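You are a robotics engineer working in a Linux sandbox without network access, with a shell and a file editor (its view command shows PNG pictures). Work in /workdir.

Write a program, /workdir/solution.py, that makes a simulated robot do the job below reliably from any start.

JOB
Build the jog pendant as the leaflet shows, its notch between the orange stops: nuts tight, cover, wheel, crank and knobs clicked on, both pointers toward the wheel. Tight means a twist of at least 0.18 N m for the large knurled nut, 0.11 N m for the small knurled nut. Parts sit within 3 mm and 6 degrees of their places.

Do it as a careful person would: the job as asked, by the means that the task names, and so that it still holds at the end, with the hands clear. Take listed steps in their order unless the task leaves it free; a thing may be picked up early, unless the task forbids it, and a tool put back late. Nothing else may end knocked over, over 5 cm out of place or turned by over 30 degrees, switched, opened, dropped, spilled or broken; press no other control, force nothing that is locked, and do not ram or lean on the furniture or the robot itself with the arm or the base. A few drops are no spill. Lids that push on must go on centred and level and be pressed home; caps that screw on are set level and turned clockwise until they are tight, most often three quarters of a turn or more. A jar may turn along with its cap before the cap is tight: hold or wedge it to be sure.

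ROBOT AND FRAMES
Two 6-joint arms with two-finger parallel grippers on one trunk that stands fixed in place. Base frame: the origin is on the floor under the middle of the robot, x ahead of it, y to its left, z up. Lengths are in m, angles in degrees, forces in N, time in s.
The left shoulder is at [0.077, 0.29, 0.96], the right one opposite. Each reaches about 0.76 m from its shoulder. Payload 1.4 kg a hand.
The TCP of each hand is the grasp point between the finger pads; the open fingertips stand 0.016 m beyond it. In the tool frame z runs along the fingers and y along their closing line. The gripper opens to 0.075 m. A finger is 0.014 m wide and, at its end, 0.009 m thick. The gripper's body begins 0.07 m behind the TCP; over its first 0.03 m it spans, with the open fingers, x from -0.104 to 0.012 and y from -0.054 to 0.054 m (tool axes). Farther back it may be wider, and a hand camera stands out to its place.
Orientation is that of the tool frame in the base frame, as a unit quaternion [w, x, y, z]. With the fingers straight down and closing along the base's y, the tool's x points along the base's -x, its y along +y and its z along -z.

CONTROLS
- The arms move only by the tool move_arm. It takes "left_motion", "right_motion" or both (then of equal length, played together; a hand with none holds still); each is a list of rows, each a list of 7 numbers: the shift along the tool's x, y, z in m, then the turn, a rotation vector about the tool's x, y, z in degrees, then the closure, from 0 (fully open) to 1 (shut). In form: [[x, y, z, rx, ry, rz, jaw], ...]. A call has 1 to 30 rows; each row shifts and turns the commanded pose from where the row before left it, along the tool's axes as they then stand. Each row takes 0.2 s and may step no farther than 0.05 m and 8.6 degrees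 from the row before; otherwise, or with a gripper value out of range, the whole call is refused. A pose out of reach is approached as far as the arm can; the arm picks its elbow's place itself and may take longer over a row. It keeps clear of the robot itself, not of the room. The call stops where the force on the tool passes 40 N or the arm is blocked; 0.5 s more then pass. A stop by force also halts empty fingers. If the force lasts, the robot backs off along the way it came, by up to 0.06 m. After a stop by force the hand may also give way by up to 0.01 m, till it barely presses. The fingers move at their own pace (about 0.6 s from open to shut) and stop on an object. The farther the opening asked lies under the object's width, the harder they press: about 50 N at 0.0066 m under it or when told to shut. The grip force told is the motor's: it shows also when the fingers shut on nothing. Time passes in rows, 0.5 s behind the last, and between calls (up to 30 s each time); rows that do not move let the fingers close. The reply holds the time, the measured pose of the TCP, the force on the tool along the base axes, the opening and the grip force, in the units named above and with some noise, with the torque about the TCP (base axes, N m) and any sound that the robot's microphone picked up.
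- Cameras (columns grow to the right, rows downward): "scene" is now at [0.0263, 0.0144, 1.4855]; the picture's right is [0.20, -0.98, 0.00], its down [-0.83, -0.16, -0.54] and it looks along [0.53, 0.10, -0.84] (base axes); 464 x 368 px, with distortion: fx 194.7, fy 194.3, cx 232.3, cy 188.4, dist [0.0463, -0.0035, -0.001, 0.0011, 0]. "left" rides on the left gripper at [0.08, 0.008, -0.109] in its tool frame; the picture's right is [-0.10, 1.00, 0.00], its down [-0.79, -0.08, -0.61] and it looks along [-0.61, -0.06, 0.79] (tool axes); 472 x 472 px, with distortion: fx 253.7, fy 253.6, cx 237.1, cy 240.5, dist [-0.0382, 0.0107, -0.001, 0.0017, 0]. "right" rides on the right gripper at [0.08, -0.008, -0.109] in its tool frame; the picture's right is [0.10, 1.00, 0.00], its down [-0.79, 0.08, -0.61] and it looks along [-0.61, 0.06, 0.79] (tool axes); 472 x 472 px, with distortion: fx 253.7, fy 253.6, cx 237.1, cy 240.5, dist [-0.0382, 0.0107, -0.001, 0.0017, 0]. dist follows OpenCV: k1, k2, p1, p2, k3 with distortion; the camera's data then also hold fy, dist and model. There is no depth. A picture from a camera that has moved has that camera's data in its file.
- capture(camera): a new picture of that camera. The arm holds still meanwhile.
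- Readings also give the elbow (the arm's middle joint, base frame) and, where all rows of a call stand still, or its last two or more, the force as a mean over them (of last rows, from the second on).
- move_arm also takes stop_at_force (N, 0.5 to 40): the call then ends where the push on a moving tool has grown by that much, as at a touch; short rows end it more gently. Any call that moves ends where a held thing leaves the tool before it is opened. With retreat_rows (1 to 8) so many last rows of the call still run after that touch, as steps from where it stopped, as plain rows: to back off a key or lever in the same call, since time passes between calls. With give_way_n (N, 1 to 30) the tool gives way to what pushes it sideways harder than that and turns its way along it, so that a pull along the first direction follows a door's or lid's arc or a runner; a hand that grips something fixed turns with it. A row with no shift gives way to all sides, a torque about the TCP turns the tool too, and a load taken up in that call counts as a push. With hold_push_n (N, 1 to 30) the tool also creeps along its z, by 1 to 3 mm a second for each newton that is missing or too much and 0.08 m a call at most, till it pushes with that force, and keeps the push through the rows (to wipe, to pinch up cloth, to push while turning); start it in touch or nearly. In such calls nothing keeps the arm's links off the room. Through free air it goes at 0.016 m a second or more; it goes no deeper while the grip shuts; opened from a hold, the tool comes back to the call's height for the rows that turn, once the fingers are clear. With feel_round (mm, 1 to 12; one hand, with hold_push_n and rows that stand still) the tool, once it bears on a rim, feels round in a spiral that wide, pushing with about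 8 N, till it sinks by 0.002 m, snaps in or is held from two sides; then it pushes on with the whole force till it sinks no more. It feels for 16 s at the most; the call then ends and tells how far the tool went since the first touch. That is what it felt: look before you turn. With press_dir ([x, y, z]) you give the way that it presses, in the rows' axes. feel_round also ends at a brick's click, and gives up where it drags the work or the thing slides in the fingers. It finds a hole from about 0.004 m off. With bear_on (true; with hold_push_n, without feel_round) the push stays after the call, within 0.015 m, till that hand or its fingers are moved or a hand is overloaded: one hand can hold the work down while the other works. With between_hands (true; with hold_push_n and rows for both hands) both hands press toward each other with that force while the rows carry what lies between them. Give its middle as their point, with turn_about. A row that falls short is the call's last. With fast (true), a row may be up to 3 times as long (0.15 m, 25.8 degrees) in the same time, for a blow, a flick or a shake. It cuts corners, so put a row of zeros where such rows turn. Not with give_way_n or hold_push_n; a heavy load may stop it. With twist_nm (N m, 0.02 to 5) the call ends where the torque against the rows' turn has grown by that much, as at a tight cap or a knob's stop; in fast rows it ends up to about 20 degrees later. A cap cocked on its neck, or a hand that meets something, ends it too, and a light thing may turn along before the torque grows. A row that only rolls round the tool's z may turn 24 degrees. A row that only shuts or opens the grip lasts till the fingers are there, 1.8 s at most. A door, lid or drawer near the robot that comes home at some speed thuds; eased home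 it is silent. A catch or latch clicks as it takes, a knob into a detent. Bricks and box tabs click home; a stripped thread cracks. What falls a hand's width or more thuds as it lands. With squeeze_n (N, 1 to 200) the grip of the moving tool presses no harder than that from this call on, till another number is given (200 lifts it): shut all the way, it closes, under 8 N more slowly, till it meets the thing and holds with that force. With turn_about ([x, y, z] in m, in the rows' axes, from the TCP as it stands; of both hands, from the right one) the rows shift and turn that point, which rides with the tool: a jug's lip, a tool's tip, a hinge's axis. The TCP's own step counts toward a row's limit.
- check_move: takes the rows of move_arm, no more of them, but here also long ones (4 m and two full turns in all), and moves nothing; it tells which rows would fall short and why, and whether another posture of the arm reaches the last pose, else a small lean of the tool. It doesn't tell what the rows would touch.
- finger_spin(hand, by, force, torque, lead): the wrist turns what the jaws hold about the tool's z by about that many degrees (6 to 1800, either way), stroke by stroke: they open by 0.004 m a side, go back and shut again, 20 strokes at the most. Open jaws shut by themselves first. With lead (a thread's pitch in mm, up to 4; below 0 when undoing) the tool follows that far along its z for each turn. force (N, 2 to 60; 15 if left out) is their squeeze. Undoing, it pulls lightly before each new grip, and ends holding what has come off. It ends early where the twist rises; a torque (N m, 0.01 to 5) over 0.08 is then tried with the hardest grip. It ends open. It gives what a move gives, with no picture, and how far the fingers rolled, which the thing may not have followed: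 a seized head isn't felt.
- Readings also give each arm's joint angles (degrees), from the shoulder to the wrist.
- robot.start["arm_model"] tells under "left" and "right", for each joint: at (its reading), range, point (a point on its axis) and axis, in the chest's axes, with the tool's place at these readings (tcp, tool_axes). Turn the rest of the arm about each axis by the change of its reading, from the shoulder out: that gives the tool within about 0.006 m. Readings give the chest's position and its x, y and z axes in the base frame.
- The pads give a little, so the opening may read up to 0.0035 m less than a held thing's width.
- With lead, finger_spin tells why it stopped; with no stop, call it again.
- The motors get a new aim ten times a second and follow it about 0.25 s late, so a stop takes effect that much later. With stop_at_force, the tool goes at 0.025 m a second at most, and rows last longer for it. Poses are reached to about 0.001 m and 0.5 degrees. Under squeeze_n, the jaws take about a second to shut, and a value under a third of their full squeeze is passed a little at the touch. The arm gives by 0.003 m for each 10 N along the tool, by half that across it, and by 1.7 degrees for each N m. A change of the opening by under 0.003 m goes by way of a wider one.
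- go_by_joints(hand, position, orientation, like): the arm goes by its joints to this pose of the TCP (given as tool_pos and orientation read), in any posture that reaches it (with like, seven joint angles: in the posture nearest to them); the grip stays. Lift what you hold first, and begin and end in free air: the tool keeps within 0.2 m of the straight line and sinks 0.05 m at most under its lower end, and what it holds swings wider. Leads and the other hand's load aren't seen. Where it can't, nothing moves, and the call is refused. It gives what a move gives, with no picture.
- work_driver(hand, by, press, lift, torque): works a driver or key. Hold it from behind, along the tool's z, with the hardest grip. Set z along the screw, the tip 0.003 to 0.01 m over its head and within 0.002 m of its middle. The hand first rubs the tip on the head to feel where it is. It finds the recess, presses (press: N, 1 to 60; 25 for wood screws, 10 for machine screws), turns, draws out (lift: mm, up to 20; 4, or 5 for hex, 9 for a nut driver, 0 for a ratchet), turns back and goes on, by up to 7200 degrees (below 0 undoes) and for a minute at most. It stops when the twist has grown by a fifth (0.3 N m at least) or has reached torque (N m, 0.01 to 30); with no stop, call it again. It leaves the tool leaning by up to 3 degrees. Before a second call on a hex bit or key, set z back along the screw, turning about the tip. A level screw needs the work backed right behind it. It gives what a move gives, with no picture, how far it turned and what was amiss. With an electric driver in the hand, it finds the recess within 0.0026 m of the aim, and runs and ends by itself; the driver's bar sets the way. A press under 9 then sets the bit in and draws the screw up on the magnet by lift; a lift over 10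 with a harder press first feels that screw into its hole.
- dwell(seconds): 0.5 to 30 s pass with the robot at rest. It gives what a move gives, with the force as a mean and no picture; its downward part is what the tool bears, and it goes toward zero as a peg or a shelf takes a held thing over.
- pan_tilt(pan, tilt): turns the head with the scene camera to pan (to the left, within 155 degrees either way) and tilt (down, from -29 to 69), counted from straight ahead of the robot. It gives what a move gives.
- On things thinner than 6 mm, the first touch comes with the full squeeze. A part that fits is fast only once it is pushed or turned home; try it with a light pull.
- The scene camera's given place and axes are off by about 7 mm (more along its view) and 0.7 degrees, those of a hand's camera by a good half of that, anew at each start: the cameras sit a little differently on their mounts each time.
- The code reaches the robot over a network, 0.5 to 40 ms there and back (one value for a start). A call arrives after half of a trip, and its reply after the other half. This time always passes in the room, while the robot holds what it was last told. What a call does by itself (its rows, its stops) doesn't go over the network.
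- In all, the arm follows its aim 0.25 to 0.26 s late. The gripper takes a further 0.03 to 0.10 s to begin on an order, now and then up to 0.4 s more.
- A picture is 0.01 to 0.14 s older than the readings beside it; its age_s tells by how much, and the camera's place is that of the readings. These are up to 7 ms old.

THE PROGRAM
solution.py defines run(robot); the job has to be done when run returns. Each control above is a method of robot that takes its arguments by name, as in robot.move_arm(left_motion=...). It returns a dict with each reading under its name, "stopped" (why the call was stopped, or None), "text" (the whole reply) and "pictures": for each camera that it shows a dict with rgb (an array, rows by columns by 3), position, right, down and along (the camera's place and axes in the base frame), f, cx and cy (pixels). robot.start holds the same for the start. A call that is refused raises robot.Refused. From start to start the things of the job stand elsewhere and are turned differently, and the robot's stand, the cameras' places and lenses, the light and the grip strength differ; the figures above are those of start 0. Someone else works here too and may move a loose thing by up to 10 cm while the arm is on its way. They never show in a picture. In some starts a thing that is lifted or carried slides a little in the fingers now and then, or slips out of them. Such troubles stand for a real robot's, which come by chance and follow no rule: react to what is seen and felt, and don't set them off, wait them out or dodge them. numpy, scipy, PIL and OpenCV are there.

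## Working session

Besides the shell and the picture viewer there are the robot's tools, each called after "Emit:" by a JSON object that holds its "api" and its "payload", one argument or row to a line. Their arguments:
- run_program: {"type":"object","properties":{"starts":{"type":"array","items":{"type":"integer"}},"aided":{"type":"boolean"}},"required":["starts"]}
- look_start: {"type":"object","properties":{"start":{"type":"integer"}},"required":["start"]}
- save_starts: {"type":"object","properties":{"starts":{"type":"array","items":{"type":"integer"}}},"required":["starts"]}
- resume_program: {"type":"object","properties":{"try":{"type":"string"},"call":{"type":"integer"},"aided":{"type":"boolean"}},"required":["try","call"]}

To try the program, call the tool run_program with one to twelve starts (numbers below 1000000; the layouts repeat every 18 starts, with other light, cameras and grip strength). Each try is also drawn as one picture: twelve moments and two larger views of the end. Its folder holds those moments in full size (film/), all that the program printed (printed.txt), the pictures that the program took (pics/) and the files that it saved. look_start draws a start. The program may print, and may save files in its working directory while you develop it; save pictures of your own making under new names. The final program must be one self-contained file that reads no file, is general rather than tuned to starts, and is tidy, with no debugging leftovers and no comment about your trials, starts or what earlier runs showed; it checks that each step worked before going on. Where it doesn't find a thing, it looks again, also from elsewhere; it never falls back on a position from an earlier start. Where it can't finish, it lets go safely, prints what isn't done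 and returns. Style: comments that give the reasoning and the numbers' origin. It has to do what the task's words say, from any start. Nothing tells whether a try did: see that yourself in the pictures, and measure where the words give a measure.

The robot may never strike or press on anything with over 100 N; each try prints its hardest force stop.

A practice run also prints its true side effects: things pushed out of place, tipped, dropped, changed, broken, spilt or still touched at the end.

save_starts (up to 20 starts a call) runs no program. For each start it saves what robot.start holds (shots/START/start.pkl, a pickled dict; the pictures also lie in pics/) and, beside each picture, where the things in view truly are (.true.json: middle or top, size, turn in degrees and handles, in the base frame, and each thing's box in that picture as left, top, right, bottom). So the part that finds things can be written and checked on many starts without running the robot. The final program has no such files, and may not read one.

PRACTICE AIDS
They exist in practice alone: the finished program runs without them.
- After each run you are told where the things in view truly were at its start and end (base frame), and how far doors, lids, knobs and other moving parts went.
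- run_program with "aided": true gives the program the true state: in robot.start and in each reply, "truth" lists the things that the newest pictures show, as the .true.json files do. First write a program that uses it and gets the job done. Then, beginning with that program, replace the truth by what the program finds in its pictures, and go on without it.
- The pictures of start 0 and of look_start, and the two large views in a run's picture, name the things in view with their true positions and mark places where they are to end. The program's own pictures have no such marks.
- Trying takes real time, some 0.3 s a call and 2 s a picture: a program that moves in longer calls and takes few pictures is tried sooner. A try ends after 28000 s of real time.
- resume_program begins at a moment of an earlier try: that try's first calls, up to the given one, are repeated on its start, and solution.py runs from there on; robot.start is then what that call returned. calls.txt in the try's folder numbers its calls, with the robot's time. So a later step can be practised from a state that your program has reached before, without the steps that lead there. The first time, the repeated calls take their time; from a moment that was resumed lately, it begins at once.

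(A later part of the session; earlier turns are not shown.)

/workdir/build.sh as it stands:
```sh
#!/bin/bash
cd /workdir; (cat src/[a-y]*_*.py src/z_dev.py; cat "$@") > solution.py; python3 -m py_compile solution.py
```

```bash
cd /workdir && cat src/g_plan.py src/z_dev.py t_job.py; ./build.sh t_job.py && echo built; python3 -m pyflakes solution.py 2>/dev/null | head
```

```text
# ---------------------------------------------------------------------------
# Choosing the arm and the grasp that take a thing from where it is to where it should go.
# ---------------------------------------------------------------------------

class Errand:
    """An arm, its tool's pose in the thing's frame, the width gripped, the opening to come with, and the goal."""

    def __init__(self, cost, arm, grasp, width, opening, goal):
        self.cost, self.arm, self.grasp, self.width, self.opening, self.goal = cost, arm, grasp, width, opening, goal


def lowest_tip(tool, opening=0.0):
    return apply(tool, [(x, side * (opening / 2 + 9), TIP) for x in (-7, 7) for side in (-1, 1)])[:, 2].min()


def grasps(thing, lean):
    """The grasps with this lean against the thing's own upright: (cost, tool pose in its frame, width)."""
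    for rank, (tips, width, yaws) in enumerate(thing.kind.grips):
        for yaw in yaws:
            grasp = hand_pose(vec(*tips) + 4 * Z, yaw, lean) @ pose(Z * (4 - TIP))      # about the pads' lower end
            if abs(lean) < 60:
                grasp = shifted(grasp, Z * max(0.0, tips[2] - lowest_tip(grasp)))
            under = 0.3 - lowest_tip(thing.T @ grasp, width + 8)
            if under < 3.5 and (thing.T @ grasp)[2, 2] < -0.5:
                yield 0.5 * bool(rank), shifted(grasp, thing.T[2, :3] * max(0.0, under)), width


class Planner:
    """Weighs up hand poses for one thing. A cost of 1 is a slight drawback, 10 a real risk."""

    def __init__(self, bench, thing):
        self.bench, self.thing, self.known = bench, thing, {}

    def room_for(self, tool, width, gaps):
        """The opening that leaves the most room on both sides of the fingers, and that room."""
        def room(gap):
            points = apply(tool, hand_points(round(width + 2 * gap)))
            return min(self.bench.clearance(points, self.thing), points[hand_points(0)[:, 2] < -20, 2].min() - 3)
        shut = room(0) + 1
        return max((min(gap, room(gap), shut), min(width + 2 * gap, FULL_OPENING)) for gap in gaps)

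    def effort(self, arm, tool, width, gaps, rise):
        """The cost of working at this pose and of rising from it, with the best opening; None if it can't be."""
        key = (arm.side, width, gaps, *np.round(tool[:3] * (20, 20, 20, 1)).ravel())
            self.known[key] = None
            q = arm.solve(tool, margin=4.0) if abs(wrap(yaw_of(tool @ pose(yaw=180)) - arm.bearing(tool[:3, 3]))) < 135 else None
            if q is not None and arm.solve(shifted(tool, Z * rise), margin=1.0) is not None:
                room, opening = self.room_for(tool, width, gaps)
                overshoot = self.bench.overshoot(tool)
                if room > 0 and overshoot < 10:
                    cost = (q[5] / 100) ** 4 + (q[5] / 150) ** 2 + ((q[4] - 90) / 35) ** 2 + (max(0, 45 - q[2]) / 20) ** 2
                    cost += (max(0, max(gaps) - room) / 2.5) ** 2 + (max(0, overshoot + 5) / 5) ** 2
                    self.known[key] = cost + self.bench.misgivings(arm, tool), opening

    def best(self, goals, rise, stiffness):
        """The cheapest errand to one of the (cost, pose) goals, cheapest first. Leaning by stiffness degrees costs 1."""
        best, upright = None, tilt_of(self.thing.T) < 45
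        for lean in sorted(range(-30, 51, 10) if upright else range(-130, 131, 10), key=abs):
            base, picks = (lean / stiffness) ** 2 if upright else abs(lean) / 30, []
            if best and base >= best.cost:
                break
            for arm, (extra, grasp, width) in itertools.product(self.bench.arms, grasps(self.thing, lean)):
                effort = self.effort(arm, self.thing.T @ grasp, width, (3, 4.5, 7), 40)
                if effort:
                    picks.append(Errand(base + extra + effort[0], arm, grasp, width, effort[1], None))
            for pick in sorted(picks, key=lambda pick: pick.cost)[:12]:
                for cost, goal in goals:
                    if best and pick.cost + cost >= best.cost:
                        break
                    effort = self.effort(pick.arm, goal @ pick.grasp, pick.width, (2.5,), rise)
                    if effort and (not best or pick.cost + cost + effort[0] < best.cost):
                        best = Errand(pick.cost + cost + effort[0], pick.arm, pick.grasp, pick.width, pick.opening, goal)
        return best

    def onward(self, arm, goals):
        """The cheapest errand to one of the goals for the arm that already holds the thing."""
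        grasp, width, errands = inv(arm.hold), arm.opening() + 1, []
        for cost, goal in goals:
            effort = self.effort(arm, goal @ grasp, width, (4,), 30)
            if effort:
                errands.append(Errand(cost + effort[0], arm, grasp, width, effort[1], goal))
            if len(errands) > 20:
                break
        return min(errands, key=lambda errand: errand.cost, default=None)

    def free_places(self, fitter):
        """Places on the mat from which the arm called fitter can take the thing upright, as (cost, pose), best first."""
        kind, spots, goals = self.thing.kind, self.bench.mat, []
        on_mat_map = cKDTree(spots)
        far = np.linalg.norm(spots - fitter.shoulder[:2], axis=1)
        costs = np.maximum(0, np.maximum(far - 490, 290 - far)) / 15 + np.linalg.norm(spots - self.thing.T[:2, 3], axis=1) / 200
        others = cKDTree(np.vstack([apply(other.T, other.kind.skin)[:, :2]
                                    for other in self.bench.things if other is not self.thing]))
        inside = np.array([self.bench.clearance(np.array([[*spot, z] for z in (2, 8)]), self.thing) < 1 for spot in spots])
        for yaw in range(0, 360, 15 if kind.radius > 50 else 30):
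            corners = apply(pose(yaw=yaw), kind.shape.corners)
            outline = spots[:, None] + np.vstack([halo_of(corners, 0, 30)[:, :2] * share for share in (1, 0.5)])
            free = (others.query(outline)[0].min(axis=1) > (6 if kind.radius > 50 else 14)) & ~inside
            free &= (on_mat_map.query(outline)[0].max(axis=1) < 11) & (costs < 6)
            for k in sorted(np.flatnonzero(free), key=costs.__getitem__)[:12]:
                twist = max(0, abs(wrap(yaw - fitter.bearing(np.r_[spots[k], 0]))) - 95) / 5 + abs(wrap(yaw)) / 180
                goals.append((costs[k] + twist * (kind.turn == 360), pose(np.r_[spots[k], 0], yaw=yaw)))
        return sorted(goals, key=lambda goal: goal[0])

    def aside(self, fitter):
        return self.best(self.free_places(fitter), 30, 20)


# ======================= DEV ONLY =======================
import pickle as _pickle, time as _time, traceback as _tb
class _Rec:
    def __init__(s,robot):
        s._r=robot; s.start=robot.start; s.Refused=robot.Refused; s.log=[('start',{},s._strip(robot.start))]; s.n=0; s.npic=0; s.truth={}
    def _strip(s,r):
        r=dict(r)
        if 'pictures' in r: r['pictures']={c:{k:v for k,v in p.items() if k!='rgb'} for c,p in r['pictures'].items()}
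        return r
    def __getattr__(s,name):
        def f(**k):
            r=getattr(s._r,name)(**k); s.log.append((name,k,s._strip(r))); s.n+=1
            if name=='capture': s.npic+=1; r['pictures'][k['camera']]['index']=s.npic
            if 'time_s' in r: s.t=r['time_s']
            extra=[l for l in r.get('text','').split('\n') if not l.startswith(('time_s','left_','right_','chest','head','left joints','right joints','stops so far')) and l.strip()]
            if extra and name!='capture': dbg('  >>',name,*extra,quiet=True)
            return r
        return f
    t=0
REC=None; MARKS=[]; LINES=[]; VIEWS={}
_view_init=View.__init__
def _vi(s,picture,cam,gripper):
    _view_init(s,picture,cam,gripper); s.index=picture.get('index')
View.__init__=_vi
def _fmt(a):
    if isinstance(a,(float,np.floating)): return '%.2f'%a
    if isinstance(a,np.ndarray): return '['+' '.join('%.1f'%x for x in a.ravel())+']'
    return str(a)
def dbg(*a,quiet=False,view=None,show=(),fit=None,**k):
    line=' '.join(_fmt(x) for x in a)+''.join(f' {n}={_fmt(x)}' for n,x in k.items())
    if fit is not None: line+=' q=%.2f n=%d'%(fit.quality,fit.count)
    if view is not None:
        line+=f' #{view.index}'
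        VIEWS[view.index]=dict(cam=view.cam,gripper=[T for _,T in view.gripper],things=[(t.kind.name,t.T.copy()) for t in BENCH[0].things] if BENCH else [])
    if REC is not None: line='%4d %4.0fs '%(REC.n+N0,REC.t)+line
    LINES.append(line)
    if not quiet and LOUD: print(line)
BENCH=[]; N0=0; LOUD=False
def _kind(name): return [k for k in LOOSE_KINDS+[CRADLE] if k.name==name][0]
def _state(b):
    ix=lambda t:None if t is None else b.things.index(t)
    return dict(n=REC.n+N0,things=[{**t.__dict__,'kind':t.kind.name} for t in b.things],
        arms=[{**{k:v for k,v in a.__dict__.items() if k!='link'},'held':ix(a.held)} for a in b.arms],
        bench={k:v for k,v in b.__dict__.items() if k not in('link','arms','things','cradle','seated','last_goal','shunned')},seated={k:ix(t) for k,t in getattr(b,'seated',{}).items()},clicks=b.link.clicks,state={k:v for k,v in b.link.state.items() if k not in('pictures','truth')})
CHECK={}
def checkpoint(b,name):
    CHECK[name]=_pickle.loads(_pickle.dumps(_state(b))); dbg('CHECKPOINT',name)
def restore(cls,robot,st):
    global N0
    N0=st['n']; b=cls.__new__(cls); b.link=Link(robot); b.link.state={**st['state'],**b.link.state}; b.__dict__.update(st['bench']); b.things=[]; b.last_goal=None; b.shunned=[]; b.link.clicks=st.get('clicks',0); b.__dict__.setdefault('turned',{}); b.__dict__.setdefault('tight',set())
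    for d in st['things']:
        t=Thing(_kind(d['kind']),d['T']); t.__dict__.update({**d,'kind':t.kind}); b.things.append(t)
    b.cradle=b.things[0]; b.arms=[]; b.seated={k:b.things[i] for k,i in st['seated'].items()}
    for d in st['arms']:
        a=Arm.__new__(Arm); a.__dict__.update(d); a.link=b.link; a.held=None if d['held'] is None else b.things[d['held']]; b.arms.append(a)
    BENCH[:]=[b]; return b
def dev_run(robot,main):
    global REC
    REC=_Rec(robot); np.set_printoptions(precision=2,suppress=True,linewidth=200); t0=_time.time(); c0=_time.process_time()
    try: main(REC)
    except Exception: LINES.append(_tb.format_exc()); print(_tb.format_exc().strip().split("\n")[-1][:200])
    _pickle.dump(dict(n0=N0,log=REC.log,marks=MARKS,views=VIEWS,check=CHECK),open('rec.pkl','wb')); open('log.txt','w').write('\n'.join(LINES)+'\n')
    print('real %.0f cpu %.0f'%(_time.time()-t0,_time.process_time()-c0))
def tr(b,*names):
    o=[]; T=b.link.state.get('truth',[]); c=[t for t in T if 'cradle' in t['name']]
    if c: tr.c=np.array(c[0]['centre'])*(1000,1000,0)+(0,0,740)
    for t in T:
        if any(n in t['name'] for n in names) and t['centre'][2]>.765 and hasattr(tr,'c'): o+=[t['name'][-5:],(np.array(t['centre'])*1000-tr.c).round(),wrap(t['yaw']+90),t['tilt']]
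    return ' '.join(_fmt(x) for x in o).replace('.00','').replace('.0 ',' ').replace('.0]',']')
def main(robot):
    b=Job(robot); BENCH[:]=[b]
    b.build()
    for arm in b.arms: b.park(arm)
def run(robot): dev_run(robot,main)
built
```

Emit:
{"api": "run_program", "payload": {
  "starts": [4,6,9,0,2,7],
  "aided": true
}}

```text
start 4: the program ran to its end; ended at 520 s after 390 calls; force stops 0; side effects: none; picture: runs/027_start4/film.png
truly, at the start (base frame, m): back shell middle [0.397, 0.166, 0.749], turned -87.0 degrees; circuit board middle [0.471, 0.305, 0.765], turned -85.0 degrees; round encoder middle [0.533, 0.126, 0.763], turned 172.0 degrees; rotary switch middle [0.586, 0.332, 0.76], turned -138.0 degrees; rotary switch middle [0.53, 0.202, 0.76], turned 98.0 degrees; cable gland middle [0.356, 0.392, 0.747], turned 84.0 degrees; scale ring middle [0.461, -0.18, 0.743], turned 37.0 degrees; front cover middle [0.444, -0.083, 0.746], turned 92.0 degrees; large knurled nut middle [0.5, -0.16, 0.744], turned -107.0 degrees; hand wheel middle [0.565, -0.211, 0.747], turned -87.0 degrees; crank handle middle [0.437, -0.297, 0.746], turned -114.0 degrees; small knurled nut middle [0.444, -0.278, 0.744], turned -86.0 degrees; small knurled nut middle [0.6, -0.267, 0.744], turned -123.0 degrees; selector knob middle [0.586, -0.013, 0.748], turned 83.0 degrees; assembly cradle middle [0.45, 0.03, 0.752], turned -90.0 degrees; board rest middle [0.464, 0.274, 0.748], turned -85.0 degrees
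truly, at the end (base frame, m): back shell middle [0.45, 0.03, 0.763], turned -90.0 degrees; circuit board middle [0.456, 0.03, 0.77], turned -90.0 degrees; round encoder middle [0.496, 0.03, 0.786], turned 173.0 degrees; rotary switch middle [0.44, 0.031, 0.783], turned -180.0 degrees; rotary switch middle [0.407, 0.03, 0.783], turned 90.0 degrees; cable gland middle [0.356, 0.392, 0.747], turned 84.0 degrees; scale ring middle [0.461, -0.18, 0.743], turned 37.0 degrees; front cover middle [0.444, -0.083, 0.746], turned 92.0 degrees; large knurled nut middle [0.5, -0.16, 0.744], turned -107.0 degrees; hand wheel middle [0.565, -0.211, 0.747], turned -87.0 degrees; crank handle middle [0.437, -0.297, 0.746], turned -114.0 degrees; small knurled nut middle [0.444, -0.278, 0.744], turned -86.0 degrees; small knurled nut middle [0.6, -0.267, 0.744], turned -123.0 degrees; selector knob middle [0.598, -0.06, 0.748], turned -84.0 degrees; selector knob middle [0.586, -0.013, 0.748], turned 83.0 degrees; board rest middle [0.464, 0.274, 0.748], turned -85.0 degrees
<run_path>.Trouble: no arm can take the cable gland to its place
real 492 cpu 95

start 6: the program ran to its end; ended at 1232 s after 926 calls; force stops 0; side effects: none; picture: runs/027_start6/film.png
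truly, at the start (base frame, m): back shell middle [0.434, 0.237, 0.749], turned 90.0 degrees; circuit board middle [0.439, 0.502, 0.749], turned 89.0 degrees; round encoder middle [0.49, 0.356, 0.763], turned 3.0 degrees; rotary switch middle [0.523, 0.422, 0.76], turned -94.0 degrees; rotary switch middle [0.363, 0.407, 0.76], turned -26.0 degrees; cable gland middle [0.321, 0.478, 0.747], turned -61.0 degrees; scale ring middle [0.391, -0.051, 0.751], turned -50.0 degrees; front cover middle [0.361, 0.017, 0.746], turned -89.0 degrees; large knurled nut middle [0.391, -0.048, 0.744], turned -121.0 degrees; hand wheel middle [0.481, -0.079, 0.747], turned -96.0 degrees; crank handle middle [0.293, -0.036, 0.753], turned -126.0 degrees; small knurled nut middle [0.421, -0.185, 0.744], turned -89.0 degrees; small knurled nut middle [0.421, -0.131, 0.744], turned 152.0 degrees; selector knob middle [0.554, 0.129, 0.748], turned -141.0 degrees; selector knob middle [0.531, 0.027, 0.748], turned -73.0 degrees; ring peg middle [0.335, -0.075, 0.748], turned -90.0 degrees
truly, at the end (base frame, m): back shell middle [0.4, 0.13, 0.763], turned -90.0 degrees; circuit board middle [0.406, 0.129, 0.77], turned -90.0 degrees; round encoder middle [0.447, 0.129, 0.786], turned -17.0 degrees; rotary switch middle [0.39, 0.129, 0.783], turned -90.0 degrees; rotary switch middle [0.357, 0.13, 0.783], turned -1.0 degrees; cable gland middle [0.321, 0.478, 0.747], turned -61.0 degrees; scale ring middle [0.391, -0.051, 0.751], turned -50.0 degrees; front cover middle [0.361, 0.017, 0.746], turned -89.0 degrees; large knurled nut middle [0.391, -0.048, 0.744], turned -121.0 degrees; hand wheel middle [0.481, -0.079, 0.747], turned -96.0 degrees; crank handle middle [0.293, -0.036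, 0.753], turned -126.0 degrees; small knurled nut middle [0.421, -0.185, 0.744], turned -89.0 degrees; small knurled nut middle [0.421, -0.131, 0.744], turned 152.0 degrees; selector knob middle [0.554, 0.129, 0.748], turned -141.0 degrees; selector knob middle [0.531, 0.027, 0.748], turned -73.0 degrees; board rest middle [0.375, 0.34, 0.748], turned -90.0 degrees
<run_path>.Trouble: no arm can take the cable gland to its place
real 1204 cpu 186

start 9: the program ran to its end; ended at 2023 s after 1309 calls; force stops 0; side effects: none; picture: runs/027_start9/film.png
truly, at the start (base frame, m): back shell middle [0.43, 0.247, 0.749], turned -100.0 degrees; circuit board middle [0.394, 0.345, 0.765], turned 127.0 degrees; round encoder middle [0.579, 0.096, 0.763], turned 55.0 degrees; rotary switch middle [0.296, 0.469, 0.76], turned -164.0 degrees; cable gland middle [0.361, 0.42, 0.747], turned -77.0 degrees; scale ring middle [0.327, 0.005, 0.756], turned 46.0 degrees; front cover middle [0.373, 0.009, 0.746], turned -87.0 degrees; large knurled nut middle [0.429, -0.058, 0.744], turned -85.0 degrees; hand wheel middle [0.495, -0.046, 0.747], turned 1.0 degrees; crank handle middle [0.385, -0.062, 0.753], turned 159.0 degrees; small knurled nut middle [0.396, -0.185, 0.744], turned -101.0 degrees; small knurled nut middle [0.517, -0.138, 0.744], turned -77.0 degrees; selector knob middle [0.551, 0.043, 0.748], turned 159.0 degrees; selector knob middle [0.429, -0.116, 0.748], turned -84.0 degrees; pendant cord middle [0.539, -0.487, 1.065]; assembly cradle middle [0.4, 0.13, 0.752], turned -90.0 degrees
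truly, at the end (base frame, m): back shell middle [0.4, 0.13, 0.763], turned -90.0 degrees; round encoder middle [0.446, 0.129, 0.786], turned 25.0 degrees; cable gland middle [0.311, 0.13, 0.765], turned -90.0 degrees; scale ring middle [0.354, 0.128, 0.788], turned 43.0 degrees; front cover middle [0.4, 0.13, 0.779], turned -90.0 degrees; large knurled nut middle [0.429, -0.058, 0.744], turned -85.0 degrees; hand wheel middle [0.495, -0.046, 0.747], turned 1.0 degrees; crank handle middle [0.385, -0.062, 0.753], turned 159.0 degrees; small knurled nut middle [0.396, -0.185, 0.744], turned -101.0 degrees; small knurled nut middle [0.517, -0.138, 0.744], turned -77.0 degrees; selector knob middle [0.551, 0.043, 0.748], turned 159.0 degrees; selector knob middle [0.429, -0.116, 0.748], turned -84.0 degrees; ring peg middle [0.335, -0.075, 0.748], turned -90.0 degrees; crank block middle [0.33, -0.16, 0.747], turned -90.0 degrees; leaflet middle [0.732, 0.034, 0.873], turned -86.0 degrees; assembly cradle middle [0.4, 0.13, 0.752], turned -90.0 degrees
<run_path>.Trouble: the scale ring was not found
real 1725 cpu 327

start 0: the program ran to its end; ended at 2273 s after 1588 calls; force stops 0; side effects: none; picture: runs/027_start0/film.png
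truly, at the start (base frame, m): back shell middle [0.497, 0.197, 0.749], turned -94.0 degrees; circuit board middle [0.616, 0.274, 0.749], turned 23.0 degrees; round encoder middle [0.598, 0.035, 0.763], turned -24.0 degrees; rotary switch middle [0.663, 0.052, 0.76], turned -23.0 degrees; rotary switch middle [0.478, 0.364, 0.76], turned -60.0 degrees; cable gland middle [0.423, 0.379, 0.747], turned 69.0 degrees; scale ring middle [0.393, -0.11, 0.745], turned -97.0 degrees; front cover middle [0.448, -0.022, 0.746], turned -87.0 degrees; large knurled nut middle [0.429, -0.113, 0.748], turned 62.0 degrees; hand wheel middle [0.513, -0.101, 0.747], turned -82.0 degrees; small knurled nut middle [0.462, -0.16, 0.744], turned -20.0 degrees; small knurled nut middle [0.533, -0.179, 0.744], turned -121.0 degrees; selector knob middle [0.561, -0.014, 0.748], turned -85.0 degrees; selector knob middle [0.661, 0.006, 0.748], turned -90.0 degrees; assembly cradle middle [0.45, 0.08, 0.752], turned -90.0 degrees; handwheel pendant middle [0.46, -0.668, 1.022], turned -94.0 degrees
truly, at the end (base frame, m): back shell middle [0.45, 0.079, 0.763], turned -90.0 degrees; cable gland middle [0.361, 0.079, 0.765], turned -90.0 degrees; scale ring middle [0.495, 0.079, 0.788], turned -7.0 degrees; front cover middle [0.45, 0.079, 0.779], turned -90.0 degrees; hand wheel middle [0.496, 0.079, 0.807], turned -90.0 degrees; crank handle middle [0.595, -0.123, 0.746], turned 106.0 degrees; small knurled nut middle [0.44, 0.079, 0.789], turned -82.0 degrees; selector knob middle [0.406, 0.079, 0.801], turned -89.0 degrees; selector knob middle [0.661, 0.006, 0.748], turned -90.0 degrees; leaflet middle [0.805, 0.1, 0.873], turned -87.0 degrees; assembly cradle middle [0.45, 0.08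, 0.752], turned -90.0 degrees; board rest middle [0.425, 0.29, 0.748], turned -90.0 degrees; ring peg middle [0.359, -0.145, 0.748], turned -74.0 degrees; crank block middle [0.38, -0.21, 0.747], turned -90.0 degrees
<run_path>.Trouble: the knob is no longer where it was
real 2328 cpu 290

start 2: the program ran to its end; ended at 188 s after 108 calls; force stops 0; side effects: none; picture: runs/027_start2/film.png
truly, at the start (base frame, m): back shell middle [0.464, 0.484, 0.749], turned -85.0 degrees; circuit board middle [0.567, 0.36, 0.749], turned 3.0 degrees; round encoder middle [0.474, 0.24, 0.763], turned 128.0 degrees; rotary switch middle [0.451, 0.411, 0.76], turned 67.0 degrees; rotary switch middle [0.59, 0.098, 0.76], turned -68.0 degrees; cable gland middle [0.299, 0.213, 0.747], turned 88.0 degrees; scale ring middle [0.338, -0.198, 0.754], turned -50.0 degrees; front cover middle [0.383, 0.008, 0.746], turned -90.0 degrees; large knurled nut middle [0.388, -0.108, 0.744], turned -119.0 degrees; hand wheel middle [0.534, -0.089, 0.747], turned -91.0 degrees; crank handle middle [0.274, 0.098, 0.753], turned 39.0 degrees; small knurled nut middle [0.447, -0.112, 0.744], turned -103.0 degrees; small knurled nut middle [0.418, -0.051, 0.744], turned -84.0 degrees; selector knob middle [0.532, 0.062, 0.748], turned -129.0 degrees; selector knob middle [0.589, -0.016, 0.748], turned -77.0 degrees; board rest middle [0.375, 0.34, 0.748], turned -90.0 degrees
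truly, at the end (base frame, m): back shell middle [0.464, 0.484, 0.749], turned -85.0 degrees; circuit board middle [0.567, 0.36, 0.749], turned 3.0 degrees; round encoder middle [0.474, 0.24, 0.763], turned 128.0 degrees; rotary switch middle [0.451, 0.411, 0.76], turned 67.0 degrees; rotary switch middle [0.59, 0.098, 0.76], turned -68.0 degrees; cable gland middle [0.299, 0.213, 0.747], turned 88.0 degrees; scale ring middle [0.338, -0.198, 0.754], turned -50.0 degrees; front cover middle [0.383, 0.008, 0.746], turned -90.0 degrees; large knurled nut middle [0.388, -0.108, 0.744], turned -119.0 degrees; hand wheel middle [0.534, -0.089, 0.747], turned -91.0 degrees; small knurled nut middle [0.447, -0.112, 0.744], turned -103.0 degrees; small knurled nut middle [0.418, -0.051, 0.744], turned -84.0 degrees; selector knob middle [0.532, 0.062, 0.748], turned -129.0 degrees; selector knob middle [0.589, -0.016, 0.748], turned -77.0 degrees; board rest middle [0.375, 0.34, 0.748], turned -90.0 degrees; crank block middle [0.358, -0.218, 0.747], turned -94.0 degrees
<run_path>.Trouble: no arm can take the back shell to its place
real 217 cpu 64

start 7: the program ran to its end; ended at 2024 s after 1369 calls; force stops 0; side effects: none; picture: runs/027_start7/film.png
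truly, at the start (base frame, m): back shell middle [0.367, 0.218, 0.749], turned -93.0 degrees; circuit board middle [0.426, 0.316, 0.765], turned -87.0 degrees; round encoder middle [0.536, 0.244, 0.763], turned -47.0 degrees; rotary switch middle [0.543, 0.172, 0.76], turned 175.0 degrees; rotary switch middle [0.529, 0.429, 0.76], turned 168.0 degrees; cable gland middle [0.415, 0.397, 0.747], turned 58.0 degrees; scale ring middle [0.442, -0.123, 0.754], turned -40.0 degrees; front cover middle [0.398, -0.031, 0.746], turned -86.0 degrees; large knurled nut middle [0.427, -0.115, 0.744], turned -103.0 degrees; hand wheel middle [0.488, -0.112, 0.747], turned -97.0 degrees; crank handle middle [0.605, -0.135, 0.753], turned 46.0 degrees; small knurled nut middle [0.396, -0.223, 0.744], turned -81.0 degrees; small knurled nut middle [0.448, -0.206, 0.744], turned 98.0 degrees; selector knob middle [0.564, 0.024, 0.748], turned -80.0 degrees; selector knob middle [0.56, -0.045, 0.748], turned -92.0 degrees; crank block middle [0.33, -0.21, 0.747], turned -90.0 degrees
truly, at the end (base frame, m): back shell middle [0.4, 0.08, 0.763], turned -90.0 degrees; cable gland middle [0.311, 0.08, 0.765], turned -90.0 degrees; scale ring middle [0.446, 0.079, 0.788], turned -18.0 degrees; front cover middle [0.4, 0.08, 0.779], turned -90.0 degrees; large knurled nut middle [0.446, 0.08, 0.795], turned -99.0 degrees; hand wheel middle [0.446, 0.08, 0.807], turned -90.0 degrees; crank handle middle [0.446, 0.065, 0.819], turned 76.0 degrees; small knurled nut middle [0.39, 0.08, 0.789], turned -101.0 degrees; small knurled nut middle [0.356, 0.08, 0.789], turned 155.0 degrees; selector knob middle [0.356, 0.08, 0.801], turned -84.0 degrees; selector knob middle [0.39, 0.08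, 0.801], turned -89.0 degrees; crank block middle [0.33, -0.21, 0.747], turned -90.0 degrees; board rest middle [0.425, 0.316, 0.748], turned -87.0 degrees; ring peg middle [0.335, -0.125, 0.748], turned -90.0 degrees; assembly cradle middle [0.4, 0.08, 0.752], turned -90.0 degrees; pendant cord middle [0.539, -0.537, 1.065]
real 2008 cpu 224
```

```bash
cd /workdir && cat ev; for s in 2 4; do echo == $s; ./ev 027_start$s | tail -22; done
```

```text
#!/bin/bash
# ev run [from to] : key events
d=$(ls -d /workdir/runs/$1 | tail -1)
awk -v a=${2:-0} -v b=${3:-99999} '($1+0>=a && $1+0<=b)' $d/log.txt | grep -E "${P:-errand|relay|TROUBLE|>>|seated|found|gone|flip}" | grep -v "stops so far: [0-9]*, the hardest at [0-9]* N$" | sed 's/   */ /g; s/^ //; s/-0\.0\([] ]\)/0\1/g; s/\([ []\)0\.0\([] ]\)/\10\2/g; s/>> move_arm //; s/\[True, True\]//; s/; the commanded pose.*//; s/(the readings are.*//; s/\.00 / /g; s/ [0-9]*s / /' | cut -c1-${W:-120}
== 2
65 found cover 0.70 wheel 0.67 e nut 0.66 ring 0.62 knob 0.61 g peg 0.61 l nut 0.60 knob 0.60 l nut 0.59 crank 0.58 shel
72 TROUBLE no arm can take the back shell to its place
78 TROUBLE no arm can take the back shell to its place
84 TROUBLE no arm can take the back shell to its place
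90 TROUBLE no arm can take the back shell to its place
96 TROUBLE no arm can take the back shell to its place
102 TROUBLE no arm can take the back shell to its place
108 TROUBLE no arm can take the back shell to its place
== 4
241 errand far switch left 2.21 yaw 41.19 lean 20 open 33.80
290 seated rotary switch 0.54 [-0.3 0 0.3 -0.1 0.6 0.2] [-10.1 0.6 23.5]  #126
295 errand encoder left 0.52 yaw -29.97 lean 10 open 49
336 seated encoder 0.61 [0.5 -0.1 0.3 -0.6 -0.1 0] [46.7 0.4 23.5]  #144
338 found rest 0.47 | missing cable gland
338 found | missing cable gland
363 gone knob [136.6 -42.0 7.3]
363 gone knob [147.6 -90.1 8.0]
363 found gland 0.63 | missing knob knob
363 TROUBLE no arm can take the cable gland to its place
370 found gland 0.60 | missing knob knob
370 TROUBLE no arm can take the cable gland to its place
374 found gland 0.62 | missing knob knob
374 TROUBLE no arm can take the cable gland to its place
378 found gland 0.59 | missing knob knob
378 TROUBLE no arm can take the cable gland to its place
382 found gland 0.62 | missing knob knob
382 TROUBLE no arm can take the cable gland to its place
386 found gland 0.60 | missing knob knob
386 TROUBLE no arm can take the cable gland to its place
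390 found gland 0.62 | missing knob knob
390 TROUBLE no arm can take the cable gland to its place
```

```bash
cd /workdir && ./ev 027_start7 | cut -c1-220
```

```text
68 found shell 0.68 cover 0.67 block 0.67 ring 0.65 l nut 0.63 g peg 0.61 knob 0.59 coder 0.59 l nut 0.58 witch 0.58 kno
75 errand shell left 0.05 yaw -2.69 lean 0 open 71.70
113 seated back shell 0.67 [0.4 0.2 0.2 0.5 -0.1 -0.1] [0.4 0.2 14.5]  #48
117 errand board left 0.05 yaw 2.90 lean 0 open 37.80
181 seated circuit board 0.68 [0.4 -0.3 -0.3 0.1 -0.1 -0.1] [6.9 -0.6 21.3]  #77
185 errand near switch left 0.53 yaw -4.18 lean 10 open 33.80
224 seated rotary switch 0.62 [-0.3 0.3 0.7 0.8 0.6 -0.4] [-43.4 -0.2 23.9]  #95
226 relay rotary switch left 4.18 [125.0 340.0 0] -150.00
257 errand far switch left 7.21 yaw -56.51 lean 10 open 33.80
298 seated rotary switch 0.65 [-0.3 -0.1 1.4 -0.1 1.0 0.2] [-9.2 -0.7 24.5]  #124
302 errand encoder left 0.08 yaw -0 lean 0 open 49
344 seated encoder 0.65 [-0.1 0.2 0.7 -0.2 0 0] [46.8 -0.4 23.9]  #143
348 relay cable gland left 2.09 [20.0 310.0 0] 90.00
380 errand gland left 1.03 yaw 91.35 lean 10 open 32.80
454 seated cable gland 0.59 [-0.3 0 0.1 -0.4 -1.8 -0.1] [-84.6 -0.4 19.2]  #189
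459 errand cover left 0.17 yaw 3.70 lean 0 open 71.80
497 heard: snap
505 seated front cover 0.66 [0.3 0.2 0.3 1.0 0 -0.2] [0 -0.4 32.7]  #209
511 errand ring right 2.43 yaw 14.15 lean 20 open 68.80
530 TROUBLE the fingers did not get the scale ring properly
539 found ring 0.60 e nut 0.45 | missing board rest
543 errand ring right 2.18 yaw 41.63 lean 20 open 68.80
596 seated scale ring 0.63 [-0.7 0 0.3 0.8 -0.3 0] [45.7 -0.6 45.6]  #246
600 errand near nut right 0.08 yaw 15 lean 0 open 36.30
645 seated small nut 0.60 [0.2 0.5 0.4 4.7 -3.1 0] [-43.4 0.2 48.8]  #267
733 stopped in row 10 (left hand): the torque grew by the amount asked
743 stopped in row 12 (left hand): the torque grew by the amount asked
749 seated small nut 0.63 [0.5 0 -0.2 -2.2 -3.3 0] [-43.1 0 45.3]  #291
756 errand far nut right 0.34 yaw 15 lean 0 open 36.30
793 seated small nut 0.63 [0.4 0.4 0.4 4.1 -3.5 0] [-9.4 0.1 48.9]  #308
884 stopped in row 14 (left hand): the torque grew by the amount asked
889 stopped in row 14 (left hand): the torque grew by the amount asked
895 seated small nut 0.63 [0.2 0.2 0 -2.0 -2.4 0] [-9.6 0 45.5]  #332
901 errand large nut left 1.78 yaw -45.05 lean 20 open 39.10
946 seated large nut 0.61 [-0.5 0.3 -0.2 -1.6 0.1 0] [46.0 -0.5 54.1]  #350
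1038 stopped in row 13 (left hand): the torque grew by the amount asked
1043 stopped in row 12 (left hand): the torque grew by the amount asked
1049 seated large nut 0.61 [-0.3 0.5 -0.5 0.5 -0.5 0] [46.2 -0.2 50.8]  #375
1059 found wheel 0.67 | missing board rest
1063 relay hand wheel right 0.88 [20.0 -110.0 0] 0.00
1092 errand wheel left 0.07 yaw -15.67 lean 0 open 59.60
1121 heard: snap
1129 seated hand wheel 0.62 [-0.5 0.2 0.3 0.1 0.7 -0.6] [46.0 0 60.5]  #401
1134 relay knob left 1.66 [125.0 40.0 0] 0.00
1139 TROUBLE the knob is no longer where it was
1150 found knob 0.66 | missing board rest
1154 relay knob left 1.42 [125.0 55.0 0] 0.00
1185 errand near knob left 0.29 yaw -74.55 lean 0 open 33.80
1215 heard: snap
1223 seated knob 0.48 [-0.4 -0.2 -0.7 -0.4 2.2 2.4] [-44.1 0.1 53.7]  #434
1231 relay knob right 1.61 [50.0 -80.0 0] 0.00
1263 errand far knob left 0.28 yaw -59.13 lean 0 open 33.80
1308 heard: snap
1316 seated knob 0.49 [-1.1 -0.1 0 -1.3 3.3 -0.2] [-10.5 0 54.4]  #469
1320 stopped in row 5 (right hand): the arm was blocked
1320 TROUBLE the right arm was stopped: stopped in row 5 (right hand): the arm was blocked
1327 errand crank right 0.64 yaw 14.99 lean 20 open 26
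1358 heard: snap
1368 seated crank 0.50 [-0.4 -0.6 1.0 -0.8 0 0] [45.8 -15.4 66.9]  #487
```

View /workdir/runs/027_start7/film.png

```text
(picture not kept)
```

```bash
cd /workdir && for s in 0 9; do echo == $s; ./ev 027_start$s | cut -c1-220; done
```

```text
== 0
67 found block 0.66 ring 0.65 shell 0.65 e nut 0.64 cover 0.64 board 0.62 knob 0.60 witch 0.60 l nut 0.60 knob 0.60 glan
74 errand shell left 0.05 yaw -4.03 lean 0 open 71.70
113 seated back shell 0.66 [0.4 -0.2 0.1 0.5 -0.1 0] [0.4 -0.2 14.4]  #49
117 errand board left 2.59 yaw 113.48 lean 0 open 37.80
169 seated circuit board 0.66 [-0.4 0.4 -0.3 0.2 0 0] [6.3 0.2 21.3]  #72
173 relay rotary switch left 5.03 [80.0 85.0 0] -30.00
205 errand near switch left 0.21 yaw -30.32 lean 0 open 33.80
300 seated rotary switch 0.60 [-0.2 -0.3 1.1 -0.3 0.6 0.6] [-43.7 -0.6 24.3]  #126
304 errand far switch left 0.07 yaw 31.10 lean 0 open 33.80
363 seated rotary switch 0.60 [-0.6 0.1 0.9 0.2 0.6 0.4] [-9.8 -0.2 24.1]  #152
367 errand encoder left 4.07 yaw -29.99 lean 30 open 49
416 seated encoder 0.62 [0.6 -0.3 0.1 0.2 0.5 0] [47.3 -0.8 23.3]  #174
420 relay cable gland left 1.74 [-25.0 295.0 0] 90.00
453 errand gland left 1.17 yaw 91.18 lean 10 open 32.80
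600 seated cable gland 0.59 [-0.2 0.1 -0.4 0.2 -3.5 0.3] [-84.1 0 18.7]  #255
606 errand cover left 1.66 yaw 2.52 lean 0 open 66.80
655 heard: snap
663 seated front cover 0.63 [-0.2 0.2 0.5 0.2 0 -0.1] [0 -0.3 32.9]  #280
672 relay large nut right 1.29 [-40.0 -125.0 0] -90.00
707 errand ring left 0.96 yaw -104.20 lean 10 open 68.80
767 seated scale ring 0.67 [0 -0.2 1.2 1.3 1.7 0] [46.8 -1.5 46.5]  #323
773 errand near nut right 0.50 yaw 30.01 lean 10 open 36.30
818 seated small nut 0.68 [0.1 0.5 0.2 1.6 -2.1 0] [-43.6 0.1 48.7]  #342
910 stopped in row 24 (left hand): the torque grew by the amount asked
917 stopped in row 8 (left hand): the torque grew by the amount asked
923 seated small nut 0.64 [0.1 0.2 0.3 -1.8 -2.8 0] [-43.8 -0.1 45.8]  #368
930 errand far nut right 1.79 yaw 14.99 lean 20 open 36.30
968 seated small nut 0.66 [0.4 -0.4 0.3 2.0 -1.3 0] [-10.0 -0.1 48.9]  #383
1062 stopped in row 27 (left hand): the torque grew by the amount asked
1072 stopped in row 3 (left hand): the torque grew by the amount asked
1078 seated small nut 0.65 [0.2 -0.1 0.3 -1.2 -2.9 0] [-10.0 0.2 45.8]  #411
1083 errand large nut left 0.25 yaw -14.67 lean 0 open 39.10
1129 seated large nut 0.63 [-0.6 1.4 2.3 -13.1 -2.5 0] [45.8 1.1 56.6]  #430
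1129 TROUBLE the large nut does not sit in its place
1136 errand large nut left 1.27 yaw -74.88 lean 0 open 39.10
1180 seated large nut 0.53 [-0.6 0.7 -0.4 2.1 2.5 0] [45.9 0.3 53.9]  #451
1273 stopped in row 13 (left hand): the torque grew by the amount asked
1283 stopped in row 3 (left hand): the torque grew by the amount asked
1289 seated large nut 0.61 [-0.5 0.8 -0.3 2.6 1.5 0] [46.0 0.2 51.0]  #478
1294 relay hand wheel right 0.83 [-25.0 -110.0 0] 0.00
1327 errand wheel left 0.39 yaw -90.32 lean 0 open 59.60
1359 heard: snap
1369 seated hand wheel 0.62 [-0.5 0.6 -0.2 -0.1 0.2 0.4] [45.9 0.2 60.0]  #504
1374 relay knob right 2.83 [5.0 -80.0 0] 0.00
1414 errand near knob left 0.35 yaw -87.58 lean 0 open 33.80
1452 heard: snap
1463 seated knob 0.49 [-0.2 0.4 -0.5 0 1.3 0.3] [-44.2 0 53.9]  #540
1470 relay knob right 8.59 [5.0 -80.0 0] 0.00
1477 TROUBLE the knob is no longer where it was
1486 relay knob right 9 [5.0 -80.0 0] 0.00
1493 TROUBLE the knob is no longer where it was
1501 relay knob right 9.09 [5.0 -80.0 0] -30.00
1512 TROUBLE the knob is no longer where it was
1520 relay knob right 7.62 [-25.0 -80.0 0] 0.00
1529 TROUBLE the knob is no longer where it was
1536 relay knob left 8.80 [80.0 85.0 0] 30.00
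1545 TROUBLE the knob is no longer where it was
1554 relay knob left 10.98 [80.0 85.0 0] 30.00
1575 TROUBLE the knob is no longer where it was
1583 relay knob right 10.94 [5.0 -80.0 0] 0.00
1588 TROUBLE the knob is no longer where it was
self.pick(thing, errand)
== 9
67 found wheel 0.69 block 0.69 e nut 0.67 shell 0.65 board 0.65 g peg 0.64 crank 0.64 l nut 0.63 knob 0.62 cover 0.62 ri
78 relay circuit board left 1.03 [-10.0 220.0 0] -30.00
110 errand shell left 0.53 yaw -10.09 lean 0 open 71.70
154 seated back shell 0.65 [0.5 -0.1 0.1 0.7 0 0.2] [0.5 -0.1 14.4]  #66
158 errand board left 0.08 yaw -28.88 lean 0 open 37.80
196 seated circuit board 0.66 [-0.5 -0.4 -0.5 0.1 -0.1 -0.2] [6.1 -0.7 21.1]  #84
201 errand near switch left 1.95 yaw 22.82 lean 20 open 33.80
324 seated rotary switch 0.59 [-0.3 -0.2 0.7 0.3 0.6 0] [-43.8 -0.9 23.9]  #140
326 found witch 0.61 gland 0.50 rest 0.40 | missing
326 relay rotary switch left 3.21 [-85.0 325.0 0] 90.00
361 errand far switch left 0.08 yaw -0.70 lean 0 open 33.80
413 seated rotary switch 0.58 [-0.3 0.1 0.9 -0.3 1.2 -0.2] [-9.9 -0.5 24.1]  #174
417 errand encoder left 1.86 yaw -14.94 lean 20 open 49
461 seated encoder 0.60 [0.6 -0.7 0.2 0 0.3 0] [47.1 -1.9 23.3]  #193
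465 errand gland left 0.42 yaw 12.06 lean 10 open 32.80
575 seated cable gland 0.52 [-0.7 -0.2 0.5 0 -3.9 0] [-84.8 -0.3 19.6]  #245
587 errand cover left 0.17 yaw 2.60 lean 0 open 71.80
629 heard: snap
637 seated front cover 0.55 [-0.1 -0.6 -0.4 -1.3 0.3 0.1] [-0.2 -0.7 32.0]  #270
644 found | missing scale ring
651 found | missing scale ring
658 found | missing scale ring
683 gone knob [150.5 -87.5 7.8]
683 found | missing scale ring knob
710 found knob 0.64 | missing scale ring
735 found | missing scale ring
763 found | missing scale ring
790 found | missing scale ring
815 found | missing scale ring
815 TROUBLE the scale ring was not found
847 found | missing scale ring
874 found | missing scale ring
899 found | missing scale ring
899 TROUBLE the scale ring was not found
929 gone knob [150.3 -87.5 7.2]
929 found | missing scale ring knob
956 found knob 0.63 | missing scale ring
981 found | missing scale ring
981 TROUBLE the scale ring was not found
1009 found | missing scale ring
1036 found | missing scale ring
1061 found | missing scale ring
1061 TROUBLE the scale ring was not found
1091 gone knob [149.9 -87.7 7.5]
1091 found | missing scale ring knob
1118 found knob 0.64 | missing scale ring
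1143 found | missing scale ring
1143 TROUBLE the scale ring was not found
1171 gone knob [149.9 -87.7 7.5]
1171 found | missing scale ring knob
1199 found knob 0.63 | missing scale ring
1224 found | missing scale ring
1224 TROUBLE the scale ring was not found
1255 gone knob [150.3 -87.5 7.1]
1255 found | missing scale ring knob
1284 found knob 0.63 | missing scale ring
1309 found | missing scale ring
1309 TROUBLE the scale ring was not found
raise Trouble(f"the {kind.name} was not found")
<run_path>.Trouble: the scale ring was not found
```

```bash
cd /workdir && cat src/c_parts.py
```

```text
# ---------------------------------------------------------------------------
# The things on the bench. Each has its origin under its middle and x toward the pendant's wheel end.
# The sizes were measured from close-up pictures, to about 0.2 mm; edges are drawn where their bevels
# make them appear.
# ---------------------------------------------------------------------------

SWITCH_XS, ENCODER_X = (-44.0, -10.0), 46.0     # the three axes, from the shell's middle
BOARD_X, BOARD_TOP = 6.1, 1.6


def cradle_shape():
    def section(inner):
        return [(inner, 13.8), (inner + 7.85, 13.8), (inner + 7.85, 23), (inner + 1.7, 23), (inner, 19.8)]
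    s = Shape()
    s.box(-94.8, 94.8, -49.95, 49.95, 3, 13.8)
    for sx, sy in itertools.product((-1, 1), repeat=2):
        s.prism(*[[(sx * x, sy * y, z) for x, z in section(78.7)] for y in (14.1, 28)])
        s.prism(*[[(sx * x, sy * y, z) for y, z in section(29.65)] for x in (50, 74)])
    s.paint("orange", (-69, -62, -55), (-34, 34), [22])
    s.paint("orange", [-83], (-23, -19, 19, 23), [22])
    s.paint("metal", range(-88, 89, 22), (-44, -10, 10, 44), [14])
    return s


def shell_shape():
    s = Shape()
    s.box(-78, 78, -29.05, 29.05, 0.45, 3, edges=False)
    s.rect(-78, 78, -29.05, 29.05, 0.45)
    s.box(75.4, 78, -29.05, 29.05, 0.45, 17.55, edges=False)
    s.box(-78, -75.4, -29.05, 29.05, 0.45, 7.55, edges=False)
    for side in (-1, 1):
        s.box(-78, 78, side * 26.35, side * 29.05, 0.45, 17.55, edges=False)
        s.box(-78, -75.4, side * 6.6, side * 29.05, 0.45, 17.55, edges=False)
        for x in (-78, 78):
            s.line((x, side * 29.05, 0.45), (x, side * 29.05, 17.55))
    for x, y in ((78, 29.05), (75.4, 26.35)):
        half = [(x, y, 17.55), (-x, y, 17.55), (-x, 6.6, 17.55), (-x, 6.6, 7.55)]
        s.loop(half + [(a, -b, c) for a, b, c in half[::-1]])
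    for x in (-54, -30, 3, 66):
        for edge in (x - 2.75, x + 2.75):
            s.line((edge, -26.35, 7), (edge, 26.35, 7))
    for x, y in ((3, 19), (-30, -19)):
        s.cone((x, y, 7), 4.4, 2.17, rims=(True, False))
        s.cone((x, y, 11.4), 3, 2.17, 1, rims=(False, True))
    s.paint("black", range(-66, 67, 22), (-12, 0, 12), [7])
    s.paint("black", range(-75, 76, 15), (-26, 26), [15])
    return s


def board_shape():
    s, top = Shape(), BOARD_TOP
    rim, wall = top + 4.7, top + 3.3        # the seats' rims slope inward
    s.box(-66.25, 66.25, -24.7, 24.7, 0, top, edges=False)
    s.rect(-66.25, 66.25, -24.7, 24.7, top - 0.2)
    s.box(2.45, 13.35, -12.1, 12.1, top, 16.9)
    for x in vec(*SWITCH_XS) - BOARD_X:
        for half, z in ((12.8, rim), (12.8, top), (10.4, wall), (10.4, top)):
            s.rect(x - half, x + half, -half, half, z)
        for side in (-1, 1):
            s.box(x - 12.7, x + 12.7, side * 10.55, side * 12.7, top, wall, edges=False)
            s.box(x + side * 10.55, x + side * 12.7, -12.7, 12.7, top, wall, edges=False)
    x = ENCODER_X - BOARD_X
    for radius, z in ((21.3, rim), (21.3, top), (18.7, wall), (18.7, top)):
        s.circle(vec(x, 0, z), radius)
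    for angle in range(0, 360, 45):
        s.solid([rot(Z * a) @ (r, 0, z) + x * X
                 for a in (angle, angle + 45) for r in (20.2, 21.7) for z in (top, wall)])
    for x, y in itertools.product(-59.3 + 7.52 * vec(0, 1, 2, 5, 6), (-18.6, 18.6)):      # solder pads
        s.rect(x - 1, x + 1, y - 2.2, y + 2.2, top + 0.2)
    s.paint("green", (-62, -41, -28, -8, 8, 18, 61), (-21.5, 21.5), [top])
    s.paint("green", (32, 40, 48), (-8, 8), [top])
    s.paint("pale", (5.5, 10.5), (-8, 0, 8), [17])
    return s


def add_spindle(s, bottom, radius, shoulder):
    """A threaded bushing with a chamfered shoulder, and the 6 mm shaft that stands 10 mm out of it."""
    s.cone((0, 0, bottom), shoulder - 1.5 - bottom, radius, rims=(True, False))
    s.cone((0, 0, shoulder - 1.5), 1.5, radius, radius - 0.9, rims=(False, True))
    s.cone((0, 0, shoulder), 9.3, 3, rims=(False, False))
    s.cone((0, 0, shoulder + 9.3), 0.8, 3, 1.7, rims=(False, True))


def switch_shape():
    s = Shape()
    s.box(-9.8, 9.8, -9.8, 9.8, 0.4, 17.6)
    add_spindle(s, 17.6, 4.9, 29.7)
    s.paint("navy", (-7.5, 7.5), (-7.5, 7.5), [17.6])
    s.paint_round("navy", (9.8, 5), (9.8, 12), count=4)
    return s


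def encoder_shape():
    s = Shape()
    s.cone((0, 0, 0.6), 17.2, 17.8)
    add_spindle(s, 17.8, 7, 36.1)
    s.paint_round("mirror", (11, 17.8), (15, 17.8))
    return s


def gland_shape():
    s = Shape()
    s.box(-5.9, 5.9, -9.4, 9.4, 0.3, 12.8)
    s.box(5.9, 10.5, -5.8, 5.8, 2, 11.9)
    s.box(10.5, 13.7, -9.4, 9.4, 0.3, 12.3)
    s.cone((-5.9, 0, 6.6), 16.2, 5.7, 4.15, axis=-X)
    s.paint("slate", (-3.5, 3.5, 11.5), (-6.5, 0, 6.5), [12.8])
    s.paint("slate", (-10, -14, -18), [0], [11.8])
    return s


def cover_shape():
    s = Shape()
    s.box(-78, 78, -29.05, 29.05, 0.3, 12.7)
    for x, radius in zip((*SWITCH_XS, ENCODER_X), (5.3, 5.3, 7.3)):
        s.circle(vec(x, 0, 12.7), radius)
    s.paint("black", (-72, -58, -27, 8, 26, 58, 72), (-23, -10, 10, 23), [12.7])
    return s


def washer_shape(radius, hole, bottom, height, colour):
    s = Shape()
    s.tube((0, 0, bottom), height - bottom, hole, radius)
    s.paint_round(colour, *[(hole + share * (radius - hole), height) for share in (0.35, 0.65)])
    return s


def wheel_shape():
    s = Shape()
    s.cone((0, 0, 0.3), 11.55, 22.95, rims=(True, False))
    s.cone((0, 0, 11.85), 1.85, 22.95, 21.65)
    for radius in (4.8, 2.6):
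        s.circle(vec(0, -15, 13.7), radius)
    s.paint("black", (-16, -9, 9, 16), (-8, 0, 8), [13.7])
    s.paint_round("brass", (3.7, 13.7), centre=(0, -15), count=8)
    return s


def knob_shape():
    s = Shape()
    s.cone((0, 0, 0.2), 14.1, 9.65)
    s.cone((0, 0, 14.3), 1.5, 9.65, 8.05, rims=(False, True))
    arrow = [(-2, 2.2, 15.8), (8, 0, 15.8), (-2, -2.2, 15.8)]
    for _ in range(3):      # drawn thrice: it alone tells where the knob points
        s.loop(arrow)
    s.paint("blue", (-3.5, 0, 3.5), (-5.5, 5.5), [15.8])
    s.paint("blue", [-5.5], (-2, 2), [15.8])
    s.paint("pale", (-0.5, 1, 2.5), [0], [15.8])
    return s


def crank_shape():
    s = Shape()
    s.cone((0, 0, 0), 7.4, 2.2, rims=(False, False))
    s.cone((0, 0, 7.4), 17.1, 5.3, 6, rims=(True, False))
    s.cone((0, 0, 24.5), 1.8, 6, 4.2)
    s.paint_round("red", (5.5, 12), (5.9, 20), (2.5, 26.9), count=8)
    return s


def rest_shape():
    s = Shape()
    s.box(-60, 60, -33, 33, 0, 3)
    for x in (-47.7, 47.7):
        s.box(x - 3.8, x + 3.8, -33, 33, 3, 15.6)
    s.paint("grey", range(-30, 31, 15), (-27, -9, 9, 27), [3])
    s.paint("grey", (-47.7, 47.7), (-27, -9, 9, 27), [15.6])
    return s


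def peg_shape():
    s = Shape()
    for bottom, top, radius in ((0, 3.5, 20), (3.5, 11.5, 12.8), (11.5, 16.3, 6.25)):
        s.cone((0, 0, bottom), top - bottom, radius)
    s.paint_round("grey", (17, 3.5), (10, 11.5), (3, 16.3), count=8)
    return s


def block_shape():
    s = Shape()
    s.box(-19.9, 19.9, -19.9, 19.9, 0.3, 13.8)
    s.circle(vec(0, 0, 13.8), 3)
    s.paint("grey", (-16, -6, 6, 16), (-16, -6, 6, 16), [13.8])
    return s


class Kind:
    """A kind of thing.

    turn: the smallest turn about z after which it looks the same (0 if round).
    grips: each the place of the fingertips, the width between them, and the yaws of the tool that suit.
    """

    def __init__(self, name, shape, turn, grips=(), count=1):
        self.name, self.shape, self.turn, self.grips, self.count = name, shape, turn, grips, count
        shape.round = turn == 0
        shape.corners[shape.corners[:, 2] < 1.2, 2] = 0     # below the bevels
        self.height = shape.corners[:, 2].max()
        self.radius = np.linalg.norm(shape.corners[:, :2], axis=1).max()
        self.middle = Z * self.height / 2
        self.envelope = ConvexHull(shape.corners).equations
        self.skin = np.vstack([shape.points[::2], shape.corners[ConvexHull(shape.corners).vertices]])
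        self.stances, self.may_lean = [pose()], False


ACROSS, ALONG, ALL_ROUND = (0, 180), (90, 270), range(0, 360, 15)
CRADLE = Kind("cradle", cradle_shape(), 360)
SHELL = Kind("back shell", shell_shape(), 360, [((x, 0, 5), 57.7, ACROSS) for x in (0, -22, 22)])
BOARD = Kind("circuit board", board_shape(), 360, [((7.9, 0, 6), 23.8, ACROSS), ((7.9, 0, 9), 10.8, ALONG)])
SWITCH = Kind("rotary switch", switch_shape(), 90, [((0, 0, 8), 19.8, ACROSS + ALONG)], count=2)
ENCODER = Kind("encoder", encoder_shape(), 0, [((0, 0, 10.5), 35, ALL_ROUND)])
GLAND = Kind("cable gland", gland_shape(), 360, [((-2, 0, 6), 18.8, ACROSS)])
COVER = Kind("front cover", cover_shape(), 360, [((x, 0, 2), 57.8, ACROSS) for x in (0, -22, 22)])
RING = Kind("scale ring", washer_shape(26.95, 7.9, 1.1, 5, "metal"), 0, [((0, 0, 0.3), 54.8, ALL_ROUND)])
SMALL_NUT = Kind("small nut", washer_shape(11.2, 5.55, 0.2, 7.65, "metal"), 0, [((0, 0, 0.3), 22.3, ALL_ROUND)], count=2)
LARGE_NUT = Kind("large nut", washer_shape(12.9, 7.35, 0.9, 7.8, "brass"), 0, [((0, 0, 0.3), 25.1, ALL_ROUND)])
WHEEL = Kind("hand wheel", wheel_shape(), 360, [((0, 0, 0.3), 45.6, ALL_ROUND)])
KNOB = Kind("knob", knob_shape(), 360, [((0, 0, 3), 19.8, ALL_ROUND)], count=2)
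CRANK = Kind("crank", crank_shape(), 0, [((0, 0, 13), 12, ALL_ROUND)])
REST = Kind("board rest", rest_shape(), 180)
PEG = Kind("ring peg", peg_shape(), 0)
BLOCK = Kind("crank block", block_shape(), 90)
LOOSE_KINDS = [SHELL, BOARD, SWITCH, ENCODER, GLAND, COVER, RING, SMALL_NUT, LARGE_NUT, WHEEL, KNOB, CRANK,
               REST, PEG, BLOCK]
BOARD.may_lean = RING.may_lean = LARGE_NUT.may_lean = True
BOARD.stances.append(pose(Z * 12))
RING.stances.append(pose(Z * 12))
CRANK.stances.append(pose((-13, 0, 4.8), rot(Y * 86.5)))
```

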